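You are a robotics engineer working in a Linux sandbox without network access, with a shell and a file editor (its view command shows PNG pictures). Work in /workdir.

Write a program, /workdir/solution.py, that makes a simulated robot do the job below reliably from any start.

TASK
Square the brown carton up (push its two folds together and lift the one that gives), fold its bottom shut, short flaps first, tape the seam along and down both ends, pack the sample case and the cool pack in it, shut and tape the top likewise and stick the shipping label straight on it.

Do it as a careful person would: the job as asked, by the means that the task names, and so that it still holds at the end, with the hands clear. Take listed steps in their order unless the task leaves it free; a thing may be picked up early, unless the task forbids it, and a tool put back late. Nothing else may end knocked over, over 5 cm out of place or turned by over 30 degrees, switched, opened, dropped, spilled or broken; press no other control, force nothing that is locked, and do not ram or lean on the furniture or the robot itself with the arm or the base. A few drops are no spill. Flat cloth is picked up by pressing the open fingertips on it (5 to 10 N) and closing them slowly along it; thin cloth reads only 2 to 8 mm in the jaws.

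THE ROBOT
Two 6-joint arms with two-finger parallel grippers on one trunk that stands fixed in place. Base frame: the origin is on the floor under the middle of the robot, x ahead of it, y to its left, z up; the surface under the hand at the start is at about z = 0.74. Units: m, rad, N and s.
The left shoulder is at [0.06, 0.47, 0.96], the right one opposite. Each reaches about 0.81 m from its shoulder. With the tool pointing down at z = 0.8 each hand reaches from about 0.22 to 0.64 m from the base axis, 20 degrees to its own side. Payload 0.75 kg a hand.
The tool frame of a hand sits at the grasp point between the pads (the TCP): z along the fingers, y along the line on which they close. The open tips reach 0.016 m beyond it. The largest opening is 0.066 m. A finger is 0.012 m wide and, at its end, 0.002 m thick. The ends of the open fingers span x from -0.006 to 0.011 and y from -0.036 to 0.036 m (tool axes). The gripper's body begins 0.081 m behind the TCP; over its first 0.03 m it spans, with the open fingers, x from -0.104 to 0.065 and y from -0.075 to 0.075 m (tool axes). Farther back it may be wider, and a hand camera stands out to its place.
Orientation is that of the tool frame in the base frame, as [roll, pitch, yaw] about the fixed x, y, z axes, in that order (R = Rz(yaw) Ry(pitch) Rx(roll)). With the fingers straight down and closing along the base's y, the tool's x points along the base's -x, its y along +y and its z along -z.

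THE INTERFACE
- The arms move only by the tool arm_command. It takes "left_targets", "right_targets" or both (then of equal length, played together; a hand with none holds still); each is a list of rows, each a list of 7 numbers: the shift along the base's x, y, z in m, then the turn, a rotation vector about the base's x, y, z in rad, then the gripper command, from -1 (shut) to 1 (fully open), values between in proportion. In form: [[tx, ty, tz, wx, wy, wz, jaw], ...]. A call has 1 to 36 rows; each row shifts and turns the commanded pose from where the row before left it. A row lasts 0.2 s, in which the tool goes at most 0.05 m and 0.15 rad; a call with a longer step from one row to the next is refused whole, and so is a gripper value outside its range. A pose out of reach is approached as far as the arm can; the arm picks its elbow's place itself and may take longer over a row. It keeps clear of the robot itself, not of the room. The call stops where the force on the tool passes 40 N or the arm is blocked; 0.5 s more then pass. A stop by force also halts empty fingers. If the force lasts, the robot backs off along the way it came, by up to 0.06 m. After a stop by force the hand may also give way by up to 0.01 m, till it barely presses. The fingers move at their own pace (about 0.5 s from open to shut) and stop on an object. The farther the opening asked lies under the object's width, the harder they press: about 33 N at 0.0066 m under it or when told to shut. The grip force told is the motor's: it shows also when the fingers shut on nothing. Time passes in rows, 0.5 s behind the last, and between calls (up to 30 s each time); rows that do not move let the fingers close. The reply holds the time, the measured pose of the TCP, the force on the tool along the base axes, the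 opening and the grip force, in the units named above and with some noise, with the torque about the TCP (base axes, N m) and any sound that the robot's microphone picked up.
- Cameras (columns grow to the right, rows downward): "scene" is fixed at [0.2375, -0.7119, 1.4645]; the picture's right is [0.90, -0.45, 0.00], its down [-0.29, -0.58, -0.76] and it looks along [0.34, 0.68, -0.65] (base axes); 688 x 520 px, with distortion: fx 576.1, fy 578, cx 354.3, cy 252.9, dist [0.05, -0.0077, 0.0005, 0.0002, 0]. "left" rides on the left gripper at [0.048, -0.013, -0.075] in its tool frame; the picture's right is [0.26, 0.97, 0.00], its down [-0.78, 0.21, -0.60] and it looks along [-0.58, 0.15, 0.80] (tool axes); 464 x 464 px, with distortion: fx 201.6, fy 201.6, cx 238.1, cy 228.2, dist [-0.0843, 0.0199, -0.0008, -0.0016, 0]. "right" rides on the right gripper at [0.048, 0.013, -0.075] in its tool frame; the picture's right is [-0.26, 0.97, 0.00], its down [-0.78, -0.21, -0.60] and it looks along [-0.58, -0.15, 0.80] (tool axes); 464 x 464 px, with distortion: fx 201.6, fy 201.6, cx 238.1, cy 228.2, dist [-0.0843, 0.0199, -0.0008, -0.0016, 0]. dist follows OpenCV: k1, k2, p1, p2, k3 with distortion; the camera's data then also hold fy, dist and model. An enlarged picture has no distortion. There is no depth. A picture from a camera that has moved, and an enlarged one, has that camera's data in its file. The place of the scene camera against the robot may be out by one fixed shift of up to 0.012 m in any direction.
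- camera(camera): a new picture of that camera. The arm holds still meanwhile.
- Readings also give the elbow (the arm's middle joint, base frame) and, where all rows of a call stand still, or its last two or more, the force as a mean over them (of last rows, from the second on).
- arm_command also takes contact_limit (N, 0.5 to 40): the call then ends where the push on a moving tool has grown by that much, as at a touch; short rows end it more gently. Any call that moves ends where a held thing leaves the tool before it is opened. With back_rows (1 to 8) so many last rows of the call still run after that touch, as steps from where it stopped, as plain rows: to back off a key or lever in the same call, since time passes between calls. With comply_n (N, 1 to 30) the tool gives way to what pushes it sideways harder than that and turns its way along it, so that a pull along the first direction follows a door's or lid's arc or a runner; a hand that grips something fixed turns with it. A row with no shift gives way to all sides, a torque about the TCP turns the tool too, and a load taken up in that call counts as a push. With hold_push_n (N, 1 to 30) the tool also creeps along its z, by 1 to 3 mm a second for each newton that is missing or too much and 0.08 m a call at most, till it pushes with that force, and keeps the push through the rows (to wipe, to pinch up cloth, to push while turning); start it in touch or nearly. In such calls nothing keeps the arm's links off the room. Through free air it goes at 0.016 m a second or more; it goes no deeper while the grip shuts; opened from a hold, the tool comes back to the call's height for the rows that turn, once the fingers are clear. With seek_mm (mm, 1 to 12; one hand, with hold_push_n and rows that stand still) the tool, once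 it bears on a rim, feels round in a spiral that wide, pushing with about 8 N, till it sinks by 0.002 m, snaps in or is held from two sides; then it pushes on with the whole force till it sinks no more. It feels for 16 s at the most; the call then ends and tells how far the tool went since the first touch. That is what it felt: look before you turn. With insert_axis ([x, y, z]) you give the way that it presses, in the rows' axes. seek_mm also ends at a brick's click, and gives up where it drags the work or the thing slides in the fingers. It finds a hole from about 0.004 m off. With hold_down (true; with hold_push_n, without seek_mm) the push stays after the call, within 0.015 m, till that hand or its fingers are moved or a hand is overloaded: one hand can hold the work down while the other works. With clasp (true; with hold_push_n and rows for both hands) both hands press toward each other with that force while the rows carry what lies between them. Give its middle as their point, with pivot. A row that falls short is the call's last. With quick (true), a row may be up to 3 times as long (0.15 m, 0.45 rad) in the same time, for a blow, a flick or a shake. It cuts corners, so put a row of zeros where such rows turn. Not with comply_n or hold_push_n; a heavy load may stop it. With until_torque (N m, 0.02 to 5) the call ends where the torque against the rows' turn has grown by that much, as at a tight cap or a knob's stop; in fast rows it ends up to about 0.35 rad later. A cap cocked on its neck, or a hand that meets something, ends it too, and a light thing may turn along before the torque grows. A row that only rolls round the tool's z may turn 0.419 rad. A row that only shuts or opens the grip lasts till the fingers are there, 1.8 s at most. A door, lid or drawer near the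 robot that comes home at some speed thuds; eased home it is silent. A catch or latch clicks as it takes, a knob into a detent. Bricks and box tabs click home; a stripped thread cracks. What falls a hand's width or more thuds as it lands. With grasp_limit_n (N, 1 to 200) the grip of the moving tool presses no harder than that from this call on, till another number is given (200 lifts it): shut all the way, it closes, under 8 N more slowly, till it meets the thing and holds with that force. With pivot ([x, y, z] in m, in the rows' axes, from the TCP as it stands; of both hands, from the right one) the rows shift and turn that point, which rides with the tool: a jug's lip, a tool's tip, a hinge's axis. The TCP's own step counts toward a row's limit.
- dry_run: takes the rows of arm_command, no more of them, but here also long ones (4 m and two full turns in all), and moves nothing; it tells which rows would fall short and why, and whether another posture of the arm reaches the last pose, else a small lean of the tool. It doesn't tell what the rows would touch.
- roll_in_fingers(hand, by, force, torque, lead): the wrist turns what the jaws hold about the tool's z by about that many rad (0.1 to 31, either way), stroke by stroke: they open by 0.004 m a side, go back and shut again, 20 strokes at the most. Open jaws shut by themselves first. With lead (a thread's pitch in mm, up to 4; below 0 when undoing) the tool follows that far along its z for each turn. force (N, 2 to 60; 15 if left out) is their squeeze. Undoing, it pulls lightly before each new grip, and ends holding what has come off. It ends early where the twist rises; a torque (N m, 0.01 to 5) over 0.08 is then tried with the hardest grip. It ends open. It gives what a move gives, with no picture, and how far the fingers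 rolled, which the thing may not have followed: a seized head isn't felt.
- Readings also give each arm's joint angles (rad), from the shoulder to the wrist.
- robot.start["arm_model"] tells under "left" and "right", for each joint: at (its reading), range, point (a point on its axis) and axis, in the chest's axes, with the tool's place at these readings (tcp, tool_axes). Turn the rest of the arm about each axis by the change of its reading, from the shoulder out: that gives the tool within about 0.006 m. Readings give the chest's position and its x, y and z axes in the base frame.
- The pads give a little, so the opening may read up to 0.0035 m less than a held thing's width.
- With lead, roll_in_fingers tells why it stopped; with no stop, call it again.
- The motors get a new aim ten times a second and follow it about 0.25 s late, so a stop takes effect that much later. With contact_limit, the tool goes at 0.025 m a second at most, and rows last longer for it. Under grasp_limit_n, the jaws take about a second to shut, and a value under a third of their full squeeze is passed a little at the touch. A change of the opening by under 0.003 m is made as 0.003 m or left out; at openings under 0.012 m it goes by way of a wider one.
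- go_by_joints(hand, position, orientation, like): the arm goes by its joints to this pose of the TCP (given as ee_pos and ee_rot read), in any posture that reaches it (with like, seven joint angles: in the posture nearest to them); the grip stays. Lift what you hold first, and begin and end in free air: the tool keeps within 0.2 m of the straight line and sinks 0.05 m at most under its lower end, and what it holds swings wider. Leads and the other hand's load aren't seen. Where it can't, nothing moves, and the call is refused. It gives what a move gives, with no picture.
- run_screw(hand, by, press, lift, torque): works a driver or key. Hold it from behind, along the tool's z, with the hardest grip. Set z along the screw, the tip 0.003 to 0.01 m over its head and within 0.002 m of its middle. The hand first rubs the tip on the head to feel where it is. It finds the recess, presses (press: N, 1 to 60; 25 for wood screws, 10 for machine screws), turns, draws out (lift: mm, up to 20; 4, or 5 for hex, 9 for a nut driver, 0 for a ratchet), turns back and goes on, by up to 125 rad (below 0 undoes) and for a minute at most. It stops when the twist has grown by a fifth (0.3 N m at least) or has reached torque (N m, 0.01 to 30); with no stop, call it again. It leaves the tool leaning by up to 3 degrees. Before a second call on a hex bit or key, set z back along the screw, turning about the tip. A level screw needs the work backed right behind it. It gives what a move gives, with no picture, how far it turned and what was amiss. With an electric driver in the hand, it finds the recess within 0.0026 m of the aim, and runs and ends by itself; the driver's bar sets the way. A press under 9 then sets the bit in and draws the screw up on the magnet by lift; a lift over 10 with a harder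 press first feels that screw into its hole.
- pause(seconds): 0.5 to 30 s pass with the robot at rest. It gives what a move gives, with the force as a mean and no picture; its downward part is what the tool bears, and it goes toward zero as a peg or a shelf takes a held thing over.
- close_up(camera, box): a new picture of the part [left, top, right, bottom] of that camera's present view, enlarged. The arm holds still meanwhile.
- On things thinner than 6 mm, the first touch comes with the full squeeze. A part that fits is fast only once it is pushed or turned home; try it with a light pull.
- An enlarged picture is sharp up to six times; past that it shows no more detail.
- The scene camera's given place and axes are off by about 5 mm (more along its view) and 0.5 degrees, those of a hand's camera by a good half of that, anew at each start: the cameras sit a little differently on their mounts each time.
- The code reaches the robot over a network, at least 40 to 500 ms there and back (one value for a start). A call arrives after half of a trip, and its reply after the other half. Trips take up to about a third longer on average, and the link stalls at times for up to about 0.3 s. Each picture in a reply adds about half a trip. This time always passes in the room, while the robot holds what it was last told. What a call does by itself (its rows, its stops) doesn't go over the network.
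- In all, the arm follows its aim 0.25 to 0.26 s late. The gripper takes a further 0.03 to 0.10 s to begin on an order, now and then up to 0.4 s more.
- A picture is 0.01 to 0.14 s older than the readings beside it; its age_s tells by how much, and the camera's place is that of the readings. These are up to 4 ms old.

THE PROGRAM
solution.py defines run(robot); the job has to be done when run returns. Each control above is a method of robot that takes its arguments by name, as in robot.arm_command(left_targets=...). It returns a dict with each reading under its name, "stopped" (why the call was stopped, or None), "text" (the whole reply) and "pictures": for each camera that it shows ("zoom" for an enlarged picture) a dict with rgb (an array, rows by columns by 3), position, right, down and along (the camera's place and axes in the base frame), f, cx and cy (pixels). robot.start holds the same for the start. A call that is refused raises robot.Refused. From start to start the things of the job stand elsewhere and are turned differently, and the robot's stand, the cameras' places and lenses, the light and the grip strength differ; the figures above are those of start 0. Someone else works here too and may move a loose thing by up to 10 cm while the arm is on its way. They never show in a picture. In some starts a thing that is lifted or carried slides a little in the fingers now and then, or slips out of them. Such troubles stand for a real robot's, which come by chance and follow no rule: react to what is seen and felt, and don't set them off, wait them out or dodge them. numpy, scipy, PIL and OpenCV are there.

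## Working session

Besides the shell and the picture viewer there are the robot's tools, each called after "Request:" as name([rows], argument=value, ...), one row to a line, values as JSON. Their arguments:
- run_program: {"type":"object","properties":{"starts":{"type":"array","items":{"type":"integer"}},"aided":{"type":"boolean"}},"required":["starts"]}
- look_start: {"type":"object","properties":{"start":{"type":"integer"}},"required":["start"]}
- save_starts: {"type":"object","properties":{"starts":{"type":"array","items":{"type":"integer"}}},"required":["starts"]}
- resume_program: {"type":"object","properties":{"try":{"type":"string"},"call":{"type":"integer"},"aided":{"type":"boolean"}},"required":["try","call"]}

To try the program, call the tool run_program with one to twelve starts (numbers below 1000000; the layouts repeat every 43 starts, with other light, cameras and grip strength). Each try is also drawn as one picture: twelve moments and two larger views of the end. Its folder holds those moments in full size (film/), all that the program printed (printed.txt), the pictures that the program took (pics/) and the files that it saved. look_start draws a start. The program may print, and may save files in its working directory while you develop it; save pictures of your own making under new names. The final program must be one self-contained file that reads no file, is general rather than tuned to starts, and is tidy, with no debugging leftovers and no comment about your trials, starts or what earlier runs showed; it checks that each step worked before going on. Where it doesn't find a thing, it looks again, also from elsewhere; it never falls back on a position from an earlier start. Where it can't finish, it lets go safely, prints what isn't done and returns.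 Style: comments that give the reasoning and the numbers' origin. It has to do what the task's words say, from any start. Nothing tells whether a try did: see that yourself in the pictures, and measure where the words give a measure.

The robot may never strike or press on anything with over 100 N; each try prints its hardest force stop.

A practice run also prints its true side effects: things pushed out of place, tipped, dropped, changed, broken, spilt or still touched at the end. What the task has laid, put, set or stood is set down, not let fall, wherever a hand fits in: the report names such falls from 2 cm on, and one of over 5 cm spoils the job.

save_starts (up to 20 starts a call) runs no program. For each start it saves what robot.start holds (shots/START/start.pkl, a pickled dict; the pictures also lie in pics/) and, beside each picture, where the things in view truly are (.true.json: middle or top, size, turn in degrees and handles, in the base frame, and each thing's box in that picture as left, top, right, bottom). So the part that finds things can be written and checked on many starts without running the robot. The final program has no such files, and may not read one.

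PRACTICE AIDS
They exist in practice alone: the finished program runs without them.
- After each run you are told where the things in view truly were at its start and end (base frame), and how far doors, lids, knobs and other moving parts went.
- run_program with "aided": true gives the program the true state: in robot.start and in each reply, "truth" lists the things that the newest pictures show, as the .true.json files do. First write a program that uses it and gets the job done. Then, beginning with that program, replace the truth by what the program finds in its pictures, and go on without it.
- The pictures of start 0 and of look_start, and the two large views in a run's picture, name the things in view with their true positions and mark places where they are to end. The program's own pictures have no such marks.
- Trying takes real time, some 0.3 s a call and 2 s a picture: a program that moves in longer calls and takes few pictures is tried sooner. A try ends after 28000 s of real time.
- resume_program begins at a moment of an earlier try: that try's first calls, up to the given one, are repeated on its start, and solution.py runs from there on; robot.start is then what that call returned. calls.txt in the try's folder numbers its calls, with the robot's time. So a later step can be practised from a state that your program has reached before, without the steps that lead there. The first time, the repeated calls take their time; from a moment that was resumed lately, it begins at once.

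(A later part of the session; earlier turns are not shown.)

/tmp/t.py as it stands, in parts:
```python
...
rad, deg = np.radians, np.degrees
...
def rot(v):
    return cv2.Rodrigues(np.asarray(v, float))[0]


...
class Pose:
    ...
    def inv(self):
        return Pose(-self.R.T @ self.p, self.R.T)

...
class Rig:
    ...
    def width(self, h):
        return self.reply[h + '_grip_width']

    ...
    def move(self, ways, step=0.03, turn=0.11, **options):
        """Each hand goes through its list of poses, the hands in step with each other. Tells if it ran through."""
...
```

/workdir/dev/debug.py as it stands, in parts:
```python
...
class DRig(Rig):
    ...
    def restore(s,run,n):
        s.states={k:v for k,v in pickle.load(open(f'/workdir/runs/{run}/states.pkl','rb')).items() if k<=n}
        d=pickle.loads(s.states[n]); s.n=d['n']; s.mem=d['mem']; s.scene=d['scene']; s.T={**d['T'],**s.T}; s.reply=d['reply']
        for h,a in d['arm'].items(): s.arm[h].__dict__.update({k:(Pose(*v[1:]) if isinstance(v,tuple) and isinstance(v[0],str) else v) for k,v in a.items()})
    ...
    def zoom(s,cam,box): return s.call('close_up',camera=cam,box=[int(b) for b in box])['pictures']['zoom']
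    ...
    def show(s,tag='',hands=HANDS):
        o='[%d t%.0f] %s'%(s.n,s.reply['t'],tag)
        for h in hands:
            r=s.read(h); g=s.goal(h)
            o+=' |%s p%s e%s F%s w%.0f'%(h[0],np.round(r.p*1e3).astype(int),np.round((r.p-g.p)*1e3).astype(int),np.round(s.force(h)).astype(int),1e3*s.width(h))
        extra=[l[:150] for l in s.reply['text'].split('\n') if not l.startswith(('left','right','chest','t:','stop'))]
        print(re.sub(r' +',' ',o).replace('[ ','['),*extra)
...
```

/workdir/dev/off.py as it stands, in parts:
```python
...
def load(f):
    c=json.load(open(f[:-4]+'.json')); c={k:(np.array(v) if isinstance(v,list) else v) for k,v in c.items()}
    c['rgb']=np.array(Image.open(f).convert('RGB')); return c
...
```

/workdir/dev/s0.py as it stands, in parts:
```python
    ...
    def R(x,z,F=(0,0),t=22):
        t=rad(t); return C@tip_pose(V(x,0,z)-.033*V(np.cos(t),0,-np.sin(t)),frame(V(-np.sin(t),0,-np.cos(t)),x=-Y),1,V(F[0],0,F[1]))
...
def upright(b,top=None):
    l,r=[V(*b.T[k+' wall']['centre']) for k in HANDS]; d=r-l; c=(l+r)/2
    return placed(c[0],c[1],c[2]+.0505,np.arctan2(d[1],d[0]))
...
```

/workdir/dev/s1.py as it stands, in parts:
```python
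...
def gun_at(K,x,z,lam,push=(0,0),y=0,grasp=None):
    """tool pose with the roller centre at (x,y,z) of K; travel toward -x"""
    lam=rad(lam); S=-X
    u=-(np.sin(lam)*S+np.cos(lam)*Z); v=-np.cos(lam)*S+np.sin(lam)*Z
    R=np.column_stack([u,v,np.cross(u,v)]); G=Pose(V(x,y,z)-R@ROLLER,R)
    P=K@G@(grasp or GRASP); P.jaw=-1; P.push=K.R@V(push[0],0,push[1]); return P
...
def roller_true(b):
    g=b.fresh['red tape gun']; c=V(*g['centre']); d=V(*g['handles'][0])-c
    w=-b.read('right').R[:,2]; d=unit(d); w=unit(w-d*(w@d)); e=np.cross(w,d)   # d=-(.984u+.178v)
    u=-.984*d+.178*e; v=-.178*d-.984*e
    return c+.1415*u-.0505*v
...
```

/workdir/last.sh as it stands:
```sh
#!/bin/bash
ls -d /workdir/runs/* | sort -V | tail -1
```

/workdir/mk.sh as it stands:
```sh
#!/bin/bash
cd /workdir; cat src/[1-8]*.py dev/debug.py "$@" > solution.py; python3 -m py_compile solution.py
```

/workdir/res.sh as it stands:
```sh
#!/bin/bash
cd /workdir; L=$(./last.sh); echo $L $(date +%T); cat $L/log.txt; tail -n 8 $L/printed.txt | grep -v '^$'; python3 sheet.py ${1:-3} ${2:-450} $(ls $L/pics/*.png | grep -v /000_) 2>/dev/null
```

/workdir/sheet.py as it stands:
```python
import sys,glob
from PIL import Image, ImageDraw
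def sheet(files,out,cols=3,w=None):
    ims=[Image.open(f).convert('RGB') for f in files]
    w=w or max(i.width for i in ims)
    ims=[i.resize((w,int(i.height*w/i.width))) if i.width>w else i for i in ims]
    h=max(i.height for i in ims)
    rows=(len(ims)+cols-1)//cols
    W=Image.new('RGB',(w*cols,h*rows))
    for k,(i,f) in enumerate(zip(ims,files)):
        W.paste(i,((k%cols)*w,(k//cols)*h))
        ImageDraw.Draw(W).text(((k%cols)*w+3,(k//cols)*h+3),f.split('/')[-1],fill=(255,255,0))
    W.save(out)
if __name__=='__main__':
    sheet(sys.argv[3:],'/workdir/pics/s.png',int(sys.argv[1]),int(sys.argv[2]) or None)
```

View /workdir/pics/s.png

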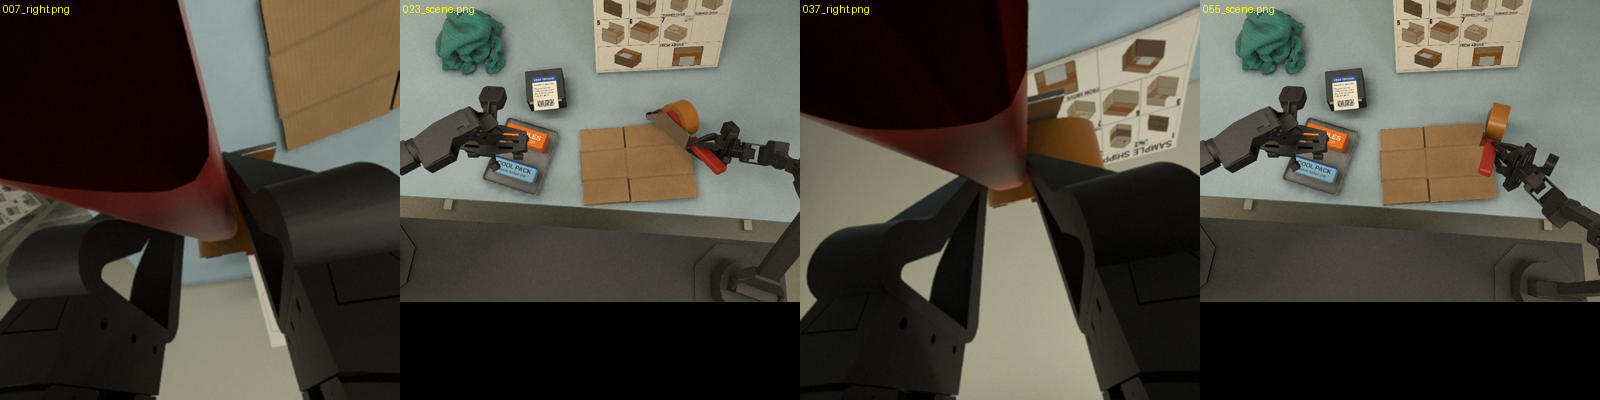

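```bash
cd /workdir
cat > dev/e27.py <<'E'
def main(b):
    b.restore('046_start24',87)
    K=upright(b); y=-.02
    def G(x,z,l,p=(0,0),tw=0):
        P=gun_at(K,x,z,l,p,y=y); P.R=rot(K.R@Y*rad(tw))@P.R; return P
    def sh(tag):
        b.show(tag,['right']); print('    Tq',b.reply['right_wrist_torque'],'w%.1f'%(1e3*b.width('right')),b.reply['right_gripper_force'],np.round(1e3*(K.inv()@roller_true(b))))
    b.move(dict(right=[G(.135,-.05,-10)]*3),grasp_limit_n=20); sh('weak')
    b.move(dict(right=G(.121,-.05,-10)),step=.005); sh('at')
    z=-.05
    for tw in (0,5,10,15,20):
        b.move(dict(right=G(.121,z,-10,(-4,0),tw)),step=.005,turn=.04); sh('tw %d'%tw)
        z+=.009
        b.move(dict(right=G(.121,z,-10,(-4,0),tw)),step=.005); sh('   up')
        b.zoom('right',[170,320,340,464])
    b.move(dict(right=G(.125,z,-10)),step=.005,turn=.04); sh('off')
    b.move(dict(right=G(.15,.02,-10)),step=.005,turn=.04); sh('off')
    b.zoom('right',[170,320,340,464])
E
./mk.sh dev/s0.py dev/s1.py dev/e27.py
```

```text
(no output)
```

Request:
resume_program(try="046_start24", call=87, aided=true)

```text
start 24: the program ran to its end; ended at 291 s after 20 calls; force stops 0; side effects: shipper back bottom is still touched; shipper front bottom is still touched; tape gun is still touched; picture: runs/055_start24/film.png
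truly, at the start (base frame, m): brown carton middle [0.367, -0.028, 0.742], turned -90.0 degrees; sample case middle [0.414, 0.22, 0.771], turned -90.0 degrees; brown carton inside top [0.322, -0.028, 0.816], turned -90.0 degrees; cool pack middle [0.31, 0.22, 0.761], turned -90.0 degrees; shipping label middle [0.536, 0.19, 0.815], turned -90.0 degrees; brown carton left wall middle [0.367, 0.005, 0.748], turned to 2.0 degrees (shut 90.0, open 0.0); brown carton left bottom flap middle [0.283, 0.005, 0.748], turned to 0.0 degrees (shut 90.0, open 0.0); brown carton front bottom flap middle [0.279, -0.028, 0.742], turned to 0.0 degrees (shut 90.0, open 0.0); brown carton back wall middle [0.367, -0.173, 0.751], turned to 178.0 degrees (shut 90.0, open 0.0); brown carton left top flap middle [0.451, 0.005, 0.748], turned to 0.0 degrees (shut 90.0, open 0.0); brown carton back bottom flap middle [0.279, -0.173, 0.751], turned to 0.0 degrees (shut 90.0, open 0.0); brown carton front top flap middle [0.455, -0.028, 0.742], turned to 0.0 degrees (shut 90.0, open 0.0); brown carton back top flap middle [0.455, -0.173, 0.751], turned to 0.0 degrees (shut 90.0, open 0.0); cold goods tray middle [0.362, 0.22, 0.748], turned -90.0 degrees; label feeder middle [0.562, 0.19, 0.777], turned -90.0 degrees; red tape gun middle [0.407, -0.4, 0.769], turned 0.0 degrees
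truly, at the end (base frame, m): brown carton middle [0.38, -0.192, 0.864], turned -9.0 degrees; sample case middle [0.414, 0.22, 0.771], turned -90.0 degrees; brown carton inside top [0.391, -0.119, 0.908], turned -9.0 degrees; cool pack middle [0.31, 0.22, 0.761], turned -90.0 degrees; shipping label middle [0.536, 0.19, 0.815], turned -90.0 degrees; brown carton left bottom flap middle [0.322, -0.108, 0.911], turned to 90.0 degrees (shut 90.0, open 0.0); brown carton left wall middle [0.285, -0.103, 0.864], turned to 89.8 degrees (shut 90.0, open 0.0); red tape gun middle [0.612, -0.163, 1.053], turned 110.0 degrees; brown carton back bottom flap middle [0.397, -0.082, 0.914], turned to 90.3 degrees (shut 90.0, open 0.0); brown carton front bottom flap middle [0.385, -0.156, 0.914], turned to 90.3 degrees (shut 90.0, open 0.0); brown carton back wall middle [0.402, -0.045, 0.864], turned to 90.2 degrees (shut 90.0, open 0.0); brown carton left top flap middle [0.285, -0.103, 0.78], turned to -0.0 degrees (shut 90.0, open 0.0); brown carton right bottom flap middle [0.46, -0.129, 0.911], turned to 90.0 degrees (shut 90.0, open 0.0); brown carton back top flap middle [0.402, -0.048, 0.776], turned to 4.4 degrees (shut 90.0, open 0.0); brown carton front top flap middle [0.38, -0.193, 0.776], turned to -0.4 degrees (shut 90.0, open 0.0); brown carton right wall middle [0.497, -0.135, 0.864], turned to 89.8 degrees (shut 90.0, open 0.0)
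truly, parts that move: brown carton left wall turns from 90 (shut) to 0 (open) degrees: 2 at the start, 2 to 89.8 on the way, 89.8 at the end; brown carton left bottom flap turns from 90 (shut) to 0 (open) degrees: 0 at the start, 0 to 90 on the way, 90 at the end; brown carton front bottom flap turns from 90 (shut) to 0 (open) degrees: 0 at the start, 0 to 90.3 on the way, 90.3 at the end; brown carton back wall turns from 90 (shut) to 0 (open) degrees: 178 at the start, 90.2 to 178 on the way, 90.2 at the end; brown carton left top flap turns from 90 (shut) to 0 (open) degrees: 0 at the start, 0 to 0 on the way, -0 at the end; brown carton back bottom flap turns from 90 (shut) to 0 (open) degrees: 0 at the start, 0 to 90.3 on the way, 90.3 at the end; brown carton front top flap turns from 90 (shut) to 0 (open) degrees: 0 at the start, -0.6 to 0 on the way, -0.4 at the end; brown carton back top flap turns from 90 (shut) to 0 (open) degrees: 0 at the start, 0 to 5 on the way, 4.4 at the end
```

```bash
cd /workdir; ./res.sh 3 450
```

```text
/workdir/runs/055_start24 08:57:49
[88 t272] weak |r p[588 -163 1037] e[1 -2 -2] F[-8 -2 -3] w22
    Tq [0.06, -0.01, -0.12] w21.8 20.2 [133.   0. -55.]
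[89 t273] at |r p[573 -161 1039] e[0 -2 0] F[11 2 -6] w22
    Tq [-0.08, -0.14, 0.12] w21.8 20.7 [121.   0. -55.]
[90 t274] tw 0 |r p[572 -160 1039] e[-2 0 -1] F[12 2 -6] w22
    Tq [-0.14, -0.49, 0.05] w21.9 21.0 [122.   1. -57.]
[91 t275] up |r p[570 -158 1045] e[-3 1 -3] F[4 0 -8] w22
    Tq [0.03, -0.45, 0.0] w22.1 20.8 [120.   3. -50.]
[93 t277] tw 5 |r p[570 -157 1048] e[-3 2 -1] F[2 -1 -7] w22
    Tq [-0.03, -0.46, -0.22] w22.4 19.2 [120.   5. -48.]
[94 t278] up |r p[570 -157 1054] e[-3 2 -4] F[4 -2 -9] w22
    Tq [-0.01, -0.48, 0.09] w22.4 19.3 [120.   5. -42.]
[96 t280] tw 10 |r p[572 -158 1057] e[-1 1 0] F[4 0 -8] w23
    Tq [-0.19, -0.7, -0.23] w23.0 21.5 [122.   6. -39.]
[97 t281] up |r p[572 -158 1064] e[-1 2 -3] F[5 -2 -8] w23 heard: rip
    Tq [-0.01, -0.75, -0.02] w23.2 21.7 [122.   6. -33.]
[99 t282] tw 15 |r p[573 -158 1065] e[0 1 -1] F[8 0 -8] w24
    Tq [-0.22, -0.78, -0.03] w24.5 19.6 [121.   2. -32.]
[100 t283] up |r p[573 -159 1072] e[0 0 -3] F[5 -1 -8] w25
    Tq [-0.02, -0.83, 0.0] w24.6 19.7 [121.   4. -25.]
[102 t285] tw 20 |r p[574 -160 1077] e[1 -1 2] F[9 1 -7] w26
    Tq [-0.03, -0.89, 0.04] w25.6 20.8 [120.   3. -20.]
[103 t286] up |r p[573 -160 1083] e[0 -1 -2] F[6 0 -8] w26 heard: rip
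    Tq [0.01, -0.96, 0.11] w25.8 21.9 [119.   2. -15.]
[105 t289] off |r p[577 -160 1082] e[-1 0 -2] F[-8 -2 -4] w22
    Tq [0.08, 0.09, 0.02] w22.2 19.3 [136.  11. -20.]
[106 t291] off |r p[602 -164 1107] e[0 -1 -3] F[-9 -1 -5] w22
    Tq [0.06, 0.06, -0.15] w22.1 19.7 [161.  11.   3.]
```

View /workdir/pics/s.png

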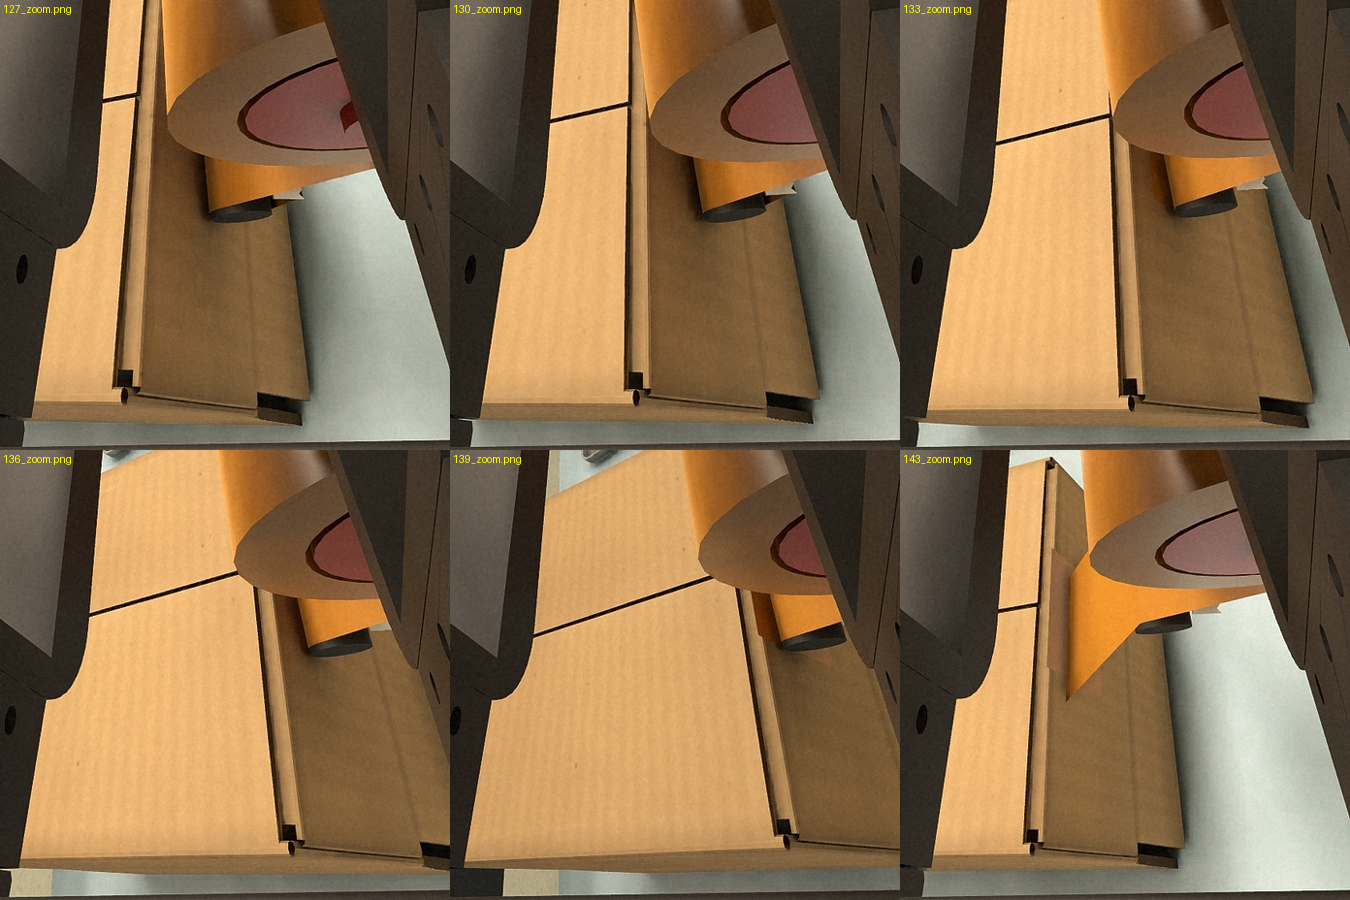

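```bash
cd /workdir
cat dev/vis.py dev/off.py | head -120; python3 sheet.py 5 390 $(for s in 1 3 5 7 9 11 13 15 17 19 21 27 31 35 39 42 43 44 45 0; do ls shots/$s/pics/*scene.png; done)
```

```text
def project(c,P):
    d=np.asarray(P,float)-c['position']; z=d@np.asarray(c['along'])
    x=(d@np.asarray(c['right']))/z; y=(d@np.asarray(c['down']))/z
    if 'dist' in c:
        k1,k2,p1,p2,k3=c['dist']; r2=x*x+y*y; g=1+r2*(k1+r2*(k2+r2*k3))
        x,y=x*g+2*p1*x*y+p2*(r2+2*x*x),y*g+p1*(r2+2*y*y)+2*p2*x*y
    return np.stack([c['cx']+c['f']*x,c['cy']+c.get('fy',c['f'])*y],-1)
def rays(c,uv):
    uv=np.asarray(uv,float); x0=(uv[...,0]-c['cx'])/c['f']; y0=(uv[...,1]-c['cy'])/c.get('fy',c['f']); x,y=x0,y0
    if 'dist' in c:
        k1,k2,p1,p2,k3=c['dist']
        for _ in range(12):
            r2=x*x+y*y; g=1+r2*(k1+r2*(k2+r2*k3))
            x,y=(x0-2*p1*x*y-p2*(r2+2*x*x))/g,(y0-p1*(r2+2*y*y)-2*p2*x*y)/g
    return x[...,None]*np.asarray(c['right'])+y[...,None]*np.asarray(c['down'])+np.asarray(c['along'])
def on_level(c,uv,z):
    d=rays(c,uv); return np.asarray(c['position'])+d*((z-c['position'][2])/d[...,2])[...,None]
def ortho(c,O,ex,ey,w,h,res):
    """picture of plane: col along ex, row along ey, centred on O"""
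    a,b=np.meshgrid((np.arange(w)-w/2)*res,(np.arange(h)-h/2)*res)
    uv=project(c,np.asarray(O)+a[...,None]*ex+b[...,None]*ey).astype(np.float32)
    return cv2.remap(c['rgb'],uv[...,0],uv[...,1],cv2.INTER_LINEAR)
exec(open('/workdir/dev/base.py').read()); exec(open('/workdir/dev/vis.py').read())
import json,glob
from PIL import Image, ImageDraw
def load(f):
    c=json.load(open(f[:-4]+'.json')); c={k:(np.array(v) if isinstance(v,list) else v) for k,v in c.items()}
    c['rgb']=np.array(Image.open(f).convert('RGB')); return c
ST=pickle.load(open('/workdir/shots/0/start.pkl','rb'))
KIN={h:Kin(ST['arm_model'][h]) for h in ('left','right')}
def save(a,f='/workdir/pics/s.png'): Image.fromarray(a).save(f)
def truth(s):
    T={}
    for c in ['scene','left','right']:
        for t in json.load(open(f'/workdir/shots/{s}/pics/000_{c}.true.json'))['things']: T[t['name'].replace('brown carton ','')]=t
    return T
def poly(im,c,P,col=(255,0,255),k=1):
    P=np.array(P); Q=np.vstack([np.linspace(P[i],P[(i+1)%len(P)],12) for i in range(len(P))])
    if ((Q-c['position'])@c['along']).min()<0.02: return
    cv2.polylines(im,[np.round(((project(c,Q)+.5)*k-.5)*8).astype(np.int32)],True,col,1,cv2.LINE_AA,3)
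def rect(C,yaw,x0,x1,y0,y1,z):
    return [V(C[0],C[1],0)+rz(rad(yaw))@V(x,y,z) for x,y in ((x0,y0),(x1,y0),(x1,y1),(x0,y1))]
```

View /workdir/pics/s.png

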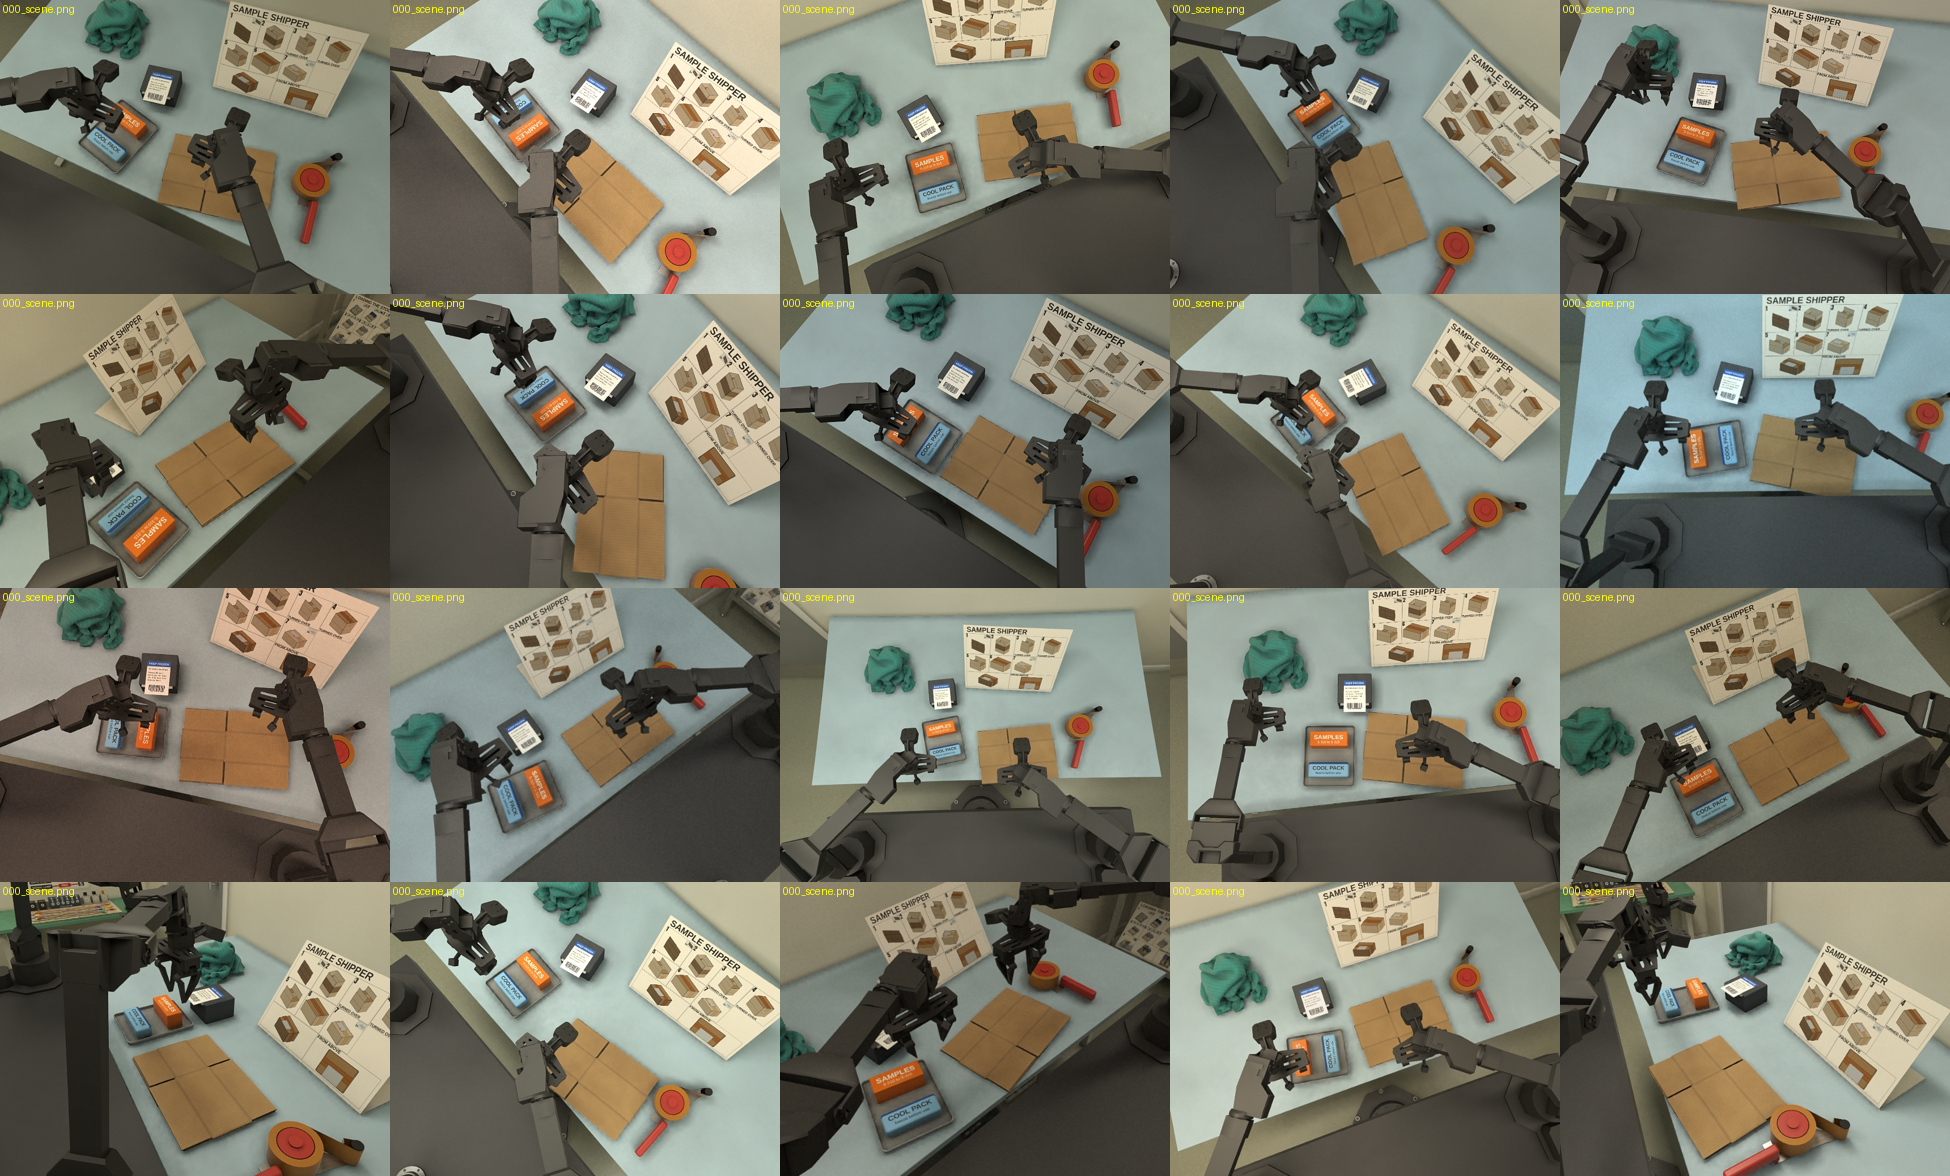

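```bash
cd /workdir; cat > dev/lay.py <<'E'
import json,pickle,glob,numpy as np
def truth(s):
    T={}
    for c in ['scene','left','right']:
        for t in json.load(open(f'/workdir/shots/{s}/pics/000_{c}.true.json'))['things']: T[t['name'].replace('brown carton ','')]=t
    return T
if __name__=='__main__':
  T=truth(24); print({k:T[k]['size'] for k in ('cold goods tray','label feeder','sample case','cool pack','shipping label')}, T['sample case'], T['shipping label'])
  for s in range(43):
    T=truth(s); o='%2d'%s
    for k in ('brown carton','cold goods tray','sample case','cool pack','shipping label','red tape gun'):
        t=T.get(k); o+=' | '+('%3d %4d %4d'%(t['centre'][0]*1e3,t['centre'][1]*1e3,t['yaw']) if t else '      -      ')
    print(o)
E
python3 dev/lay.py
```

```text
{'cold goods tray': [0.18, 0.22, 0.016], 'label feeder': [0.12, 0.118, 0.075], 'sample case': [0.13, 0.052, 0.054], 'cool pack': [0.14, 0.052, 0.034], 'shipping label': [0.076, 0.114, 0.0]} {'name': 'sample case', 'centre': [0.414, 0.22, 0.771], 'size': [0.13, 0.052, 0.054], 'yaw': -90.0, 'tilt': 0, 'foot_top_z': [0.744, 0.798], 'box': [388, 92, 475, 160]} {'name': 'shipping label', 'centre': [0.536, 0.19, 0.815], 'size': [0.076, 0.114, 0.0], 'yaw': -90.0, 'tilt': 0, 'foot_top_z': [0.814, 0.816], 'box': [396, 243, 417, 248]}
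 0 | 366  -53  -80 | 415  299  -92 | 467  297  -92 | 363  301  -92 | 602  209  -74 |       -      
 1 | 386 -147  -78 | 395  151 -103 | 446  139 -103 | 344  163 -103 | 586   90  -79 | 470 -502    4
 2 | 467  -78  -90 | 450  195   -9 | 458  246   -9 | 441  144   -9 | 636  140  -90 |       -      
 3 | 416 -115  -87 | 391  169  177 | 388  117  177 | 394  221  177 | 615   72  -77 | 441 -492   16
 4 |       -       | 449  134  -88 | 501  137  -88 | 397  132  -88 | 663  128 -112 |       -      
 5 | 374   19 -105 | 364  306  -96 | 415  301  -96 | 312  312  -96 | 549  269  -82 |       -      
 6 | 409 -155  -59 | 456  201 -179 | 456  149 -179 | 455  253 -179 | 606   77  -88 | 493 -519  -24
 7 | 412  -85 -106 | 408  169    2 | 405  221    2 | 410  117    2 | 578  154  -62 |       -      
 8 | 478  -57 -115 | 468  177  -94 | 520  173  -94 | 416  181  -94 | 661  171  -76 | 494 -428   21
 9 | 363   29  -75 | 410  291 -102 | 461  280 -102 | 359  302 -102 | 606  269  -89 | 428 -317   -1
10 |       -       | 417  206  166 | 405  155  166 | 430  256  166 | 630  168 -107 |       -      
11 | 410   12  -97 | 417  253   95 | 365  249   95 | 469  258   95 | 604  242  -86 |       -      
12 | 469 -102  -93 | 393  133  -88 | 445  135  -88 | 341  131  -88 | 610   96 -113 |       -      
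13 | 460 -177 -130 | 419  180 -176 | 423  128 -176 | 415  232 -176 | 601  103  -74 |       -      
14 | 384  -48  -53 | 366  208  -90 | 418  208  -90 | 314  208  -90 | 541  204  -73 | 377 -392    0
15 | 417 -128  -90 | 374  101   -1 | 375  153   -1 | 373   49   -1 | 586   90  -90 | 457 -500    0
16 | 394 -148  -77 | 398  144   13 | 386  194   13 | 410   93   13 | 586  138 -119 | 465 -500    1
17 | 422 -172 -114 | 397  158 -101 | 448  148 -101 | 345  167 -101 | 602   97 -112 |       -      
18 | 407 -139  -70 | 435  157  -81 | 487  165  -81 | 384  149  -81 | 644   74  -78 |       -      
19 | 333   41 -102 | 350  293    9 | 341  344    9 | 358  242    9 | 556  227 -105 |       -      
20 | 348  -99  -60 | 358  146   92 | 307  144   92 | 410  148   92 | 591  142  -92 | 408 -437    7
21 | 368 -186  -82 | 364   85 -174 | 370   33 -174 | 358  137 -174 | 536   33  -81 | 386 -575   -2
22 | 343 -108  -85 | 341  153  -96 | 393  147  -96 | 290  159  -96 | 565  155 -118 | 423 -429   -5
23 | 467  -28  -90 | 437  226 -177 | 439  174 -177 | 435  278 -177 | 636  190  -90 | 507 -400    0
24 | 367  -28  -90 | 362  220  -90 | 414  220  -90 | 310  220  -90 | 536  190  -90 | 407 -400    0
25 | 367  -78  -90 | 373  265 -172 | 380  214 -172 | 366  316 -172 | 536  140  -90 |       -      
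26 | 400 -127  -97 | 410  109  -89 | 462  110  -89 | 358  108  -89 | 598  146 -108 |       -      
27 | 367  -28  -90 | 373  295  169 | 363  244  169 | 383  346  169 | 536  190  -90 |       -      
28 | 417  -78  -90 | 395  258   13 | 383  309   13 | 407  207   13 | 586  140  -90 | 457 -449    0
29 | 406 -194 -101 |       -       | 472   71  -85 | 368   62  -85 | 606   64  -69 | 445 -557   10
30 | 418  -65  -62 | 404  283   25 | 382  330   25 | 426  236   25 | 606  227  -68 | 461 -391   -4
31 | 408 -106  -86 | 481  162  -80 | 532  171  -80 | 429  152  -80 | 676  161  -85 | 492 -461  -20
32 | 395  -75  -63 | 367  185  -96 | 419  179  -96 | 315  190  -96 | 552  142  -71 |       -      
33 | 342 -109  -76 | 360  199  161 | 343  149  161 | 377  248  161 | 552  153  -88 |       -      
34 | 459 -137  -82 | 381  131 -176 | 384   79 -176 | 377  183 -176 | 599   85  -84 | 468 -503  -23
35 | 370   21 -102 | 364  251  -96 | 416  245  -96 | 313  257  -96 | 553  141  -96 |       -      
36 | 375 -158  -83 | 387  140  -83 | 438  145  -83 | 335  134  -83 | 585  145  -94 | 456 -518    3
37 | 383 -130  -97 |       -       | 390  197   -7 | 378   94   -7 | 574   82  -71 |       -      
38 | 345 -101  -53 | 381  193 -161 | 398  144 -161 | 364  242 -161 | 565   97  -83 |       -      
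39 | 367 -128  -90 | 362  120  -90 | 414  120  -90 | 310  120  -90 | 536   90  -90 | 407 -500    0
40 | 367  -78  -90 | 362  170  -90 | 414  170  -90 | 310  170  -90 | 536  140  -90 |       -      
41 | 367 -128  -90 | 362  120  -90 | 414  120  -90 | 310  120  -90 | 536   90  -90 |       -      
42 | 367  -78  -90 | 362  170  -90 | 414  170  -90 | 310  170  -90 | 536  140  -90 |       -      
```

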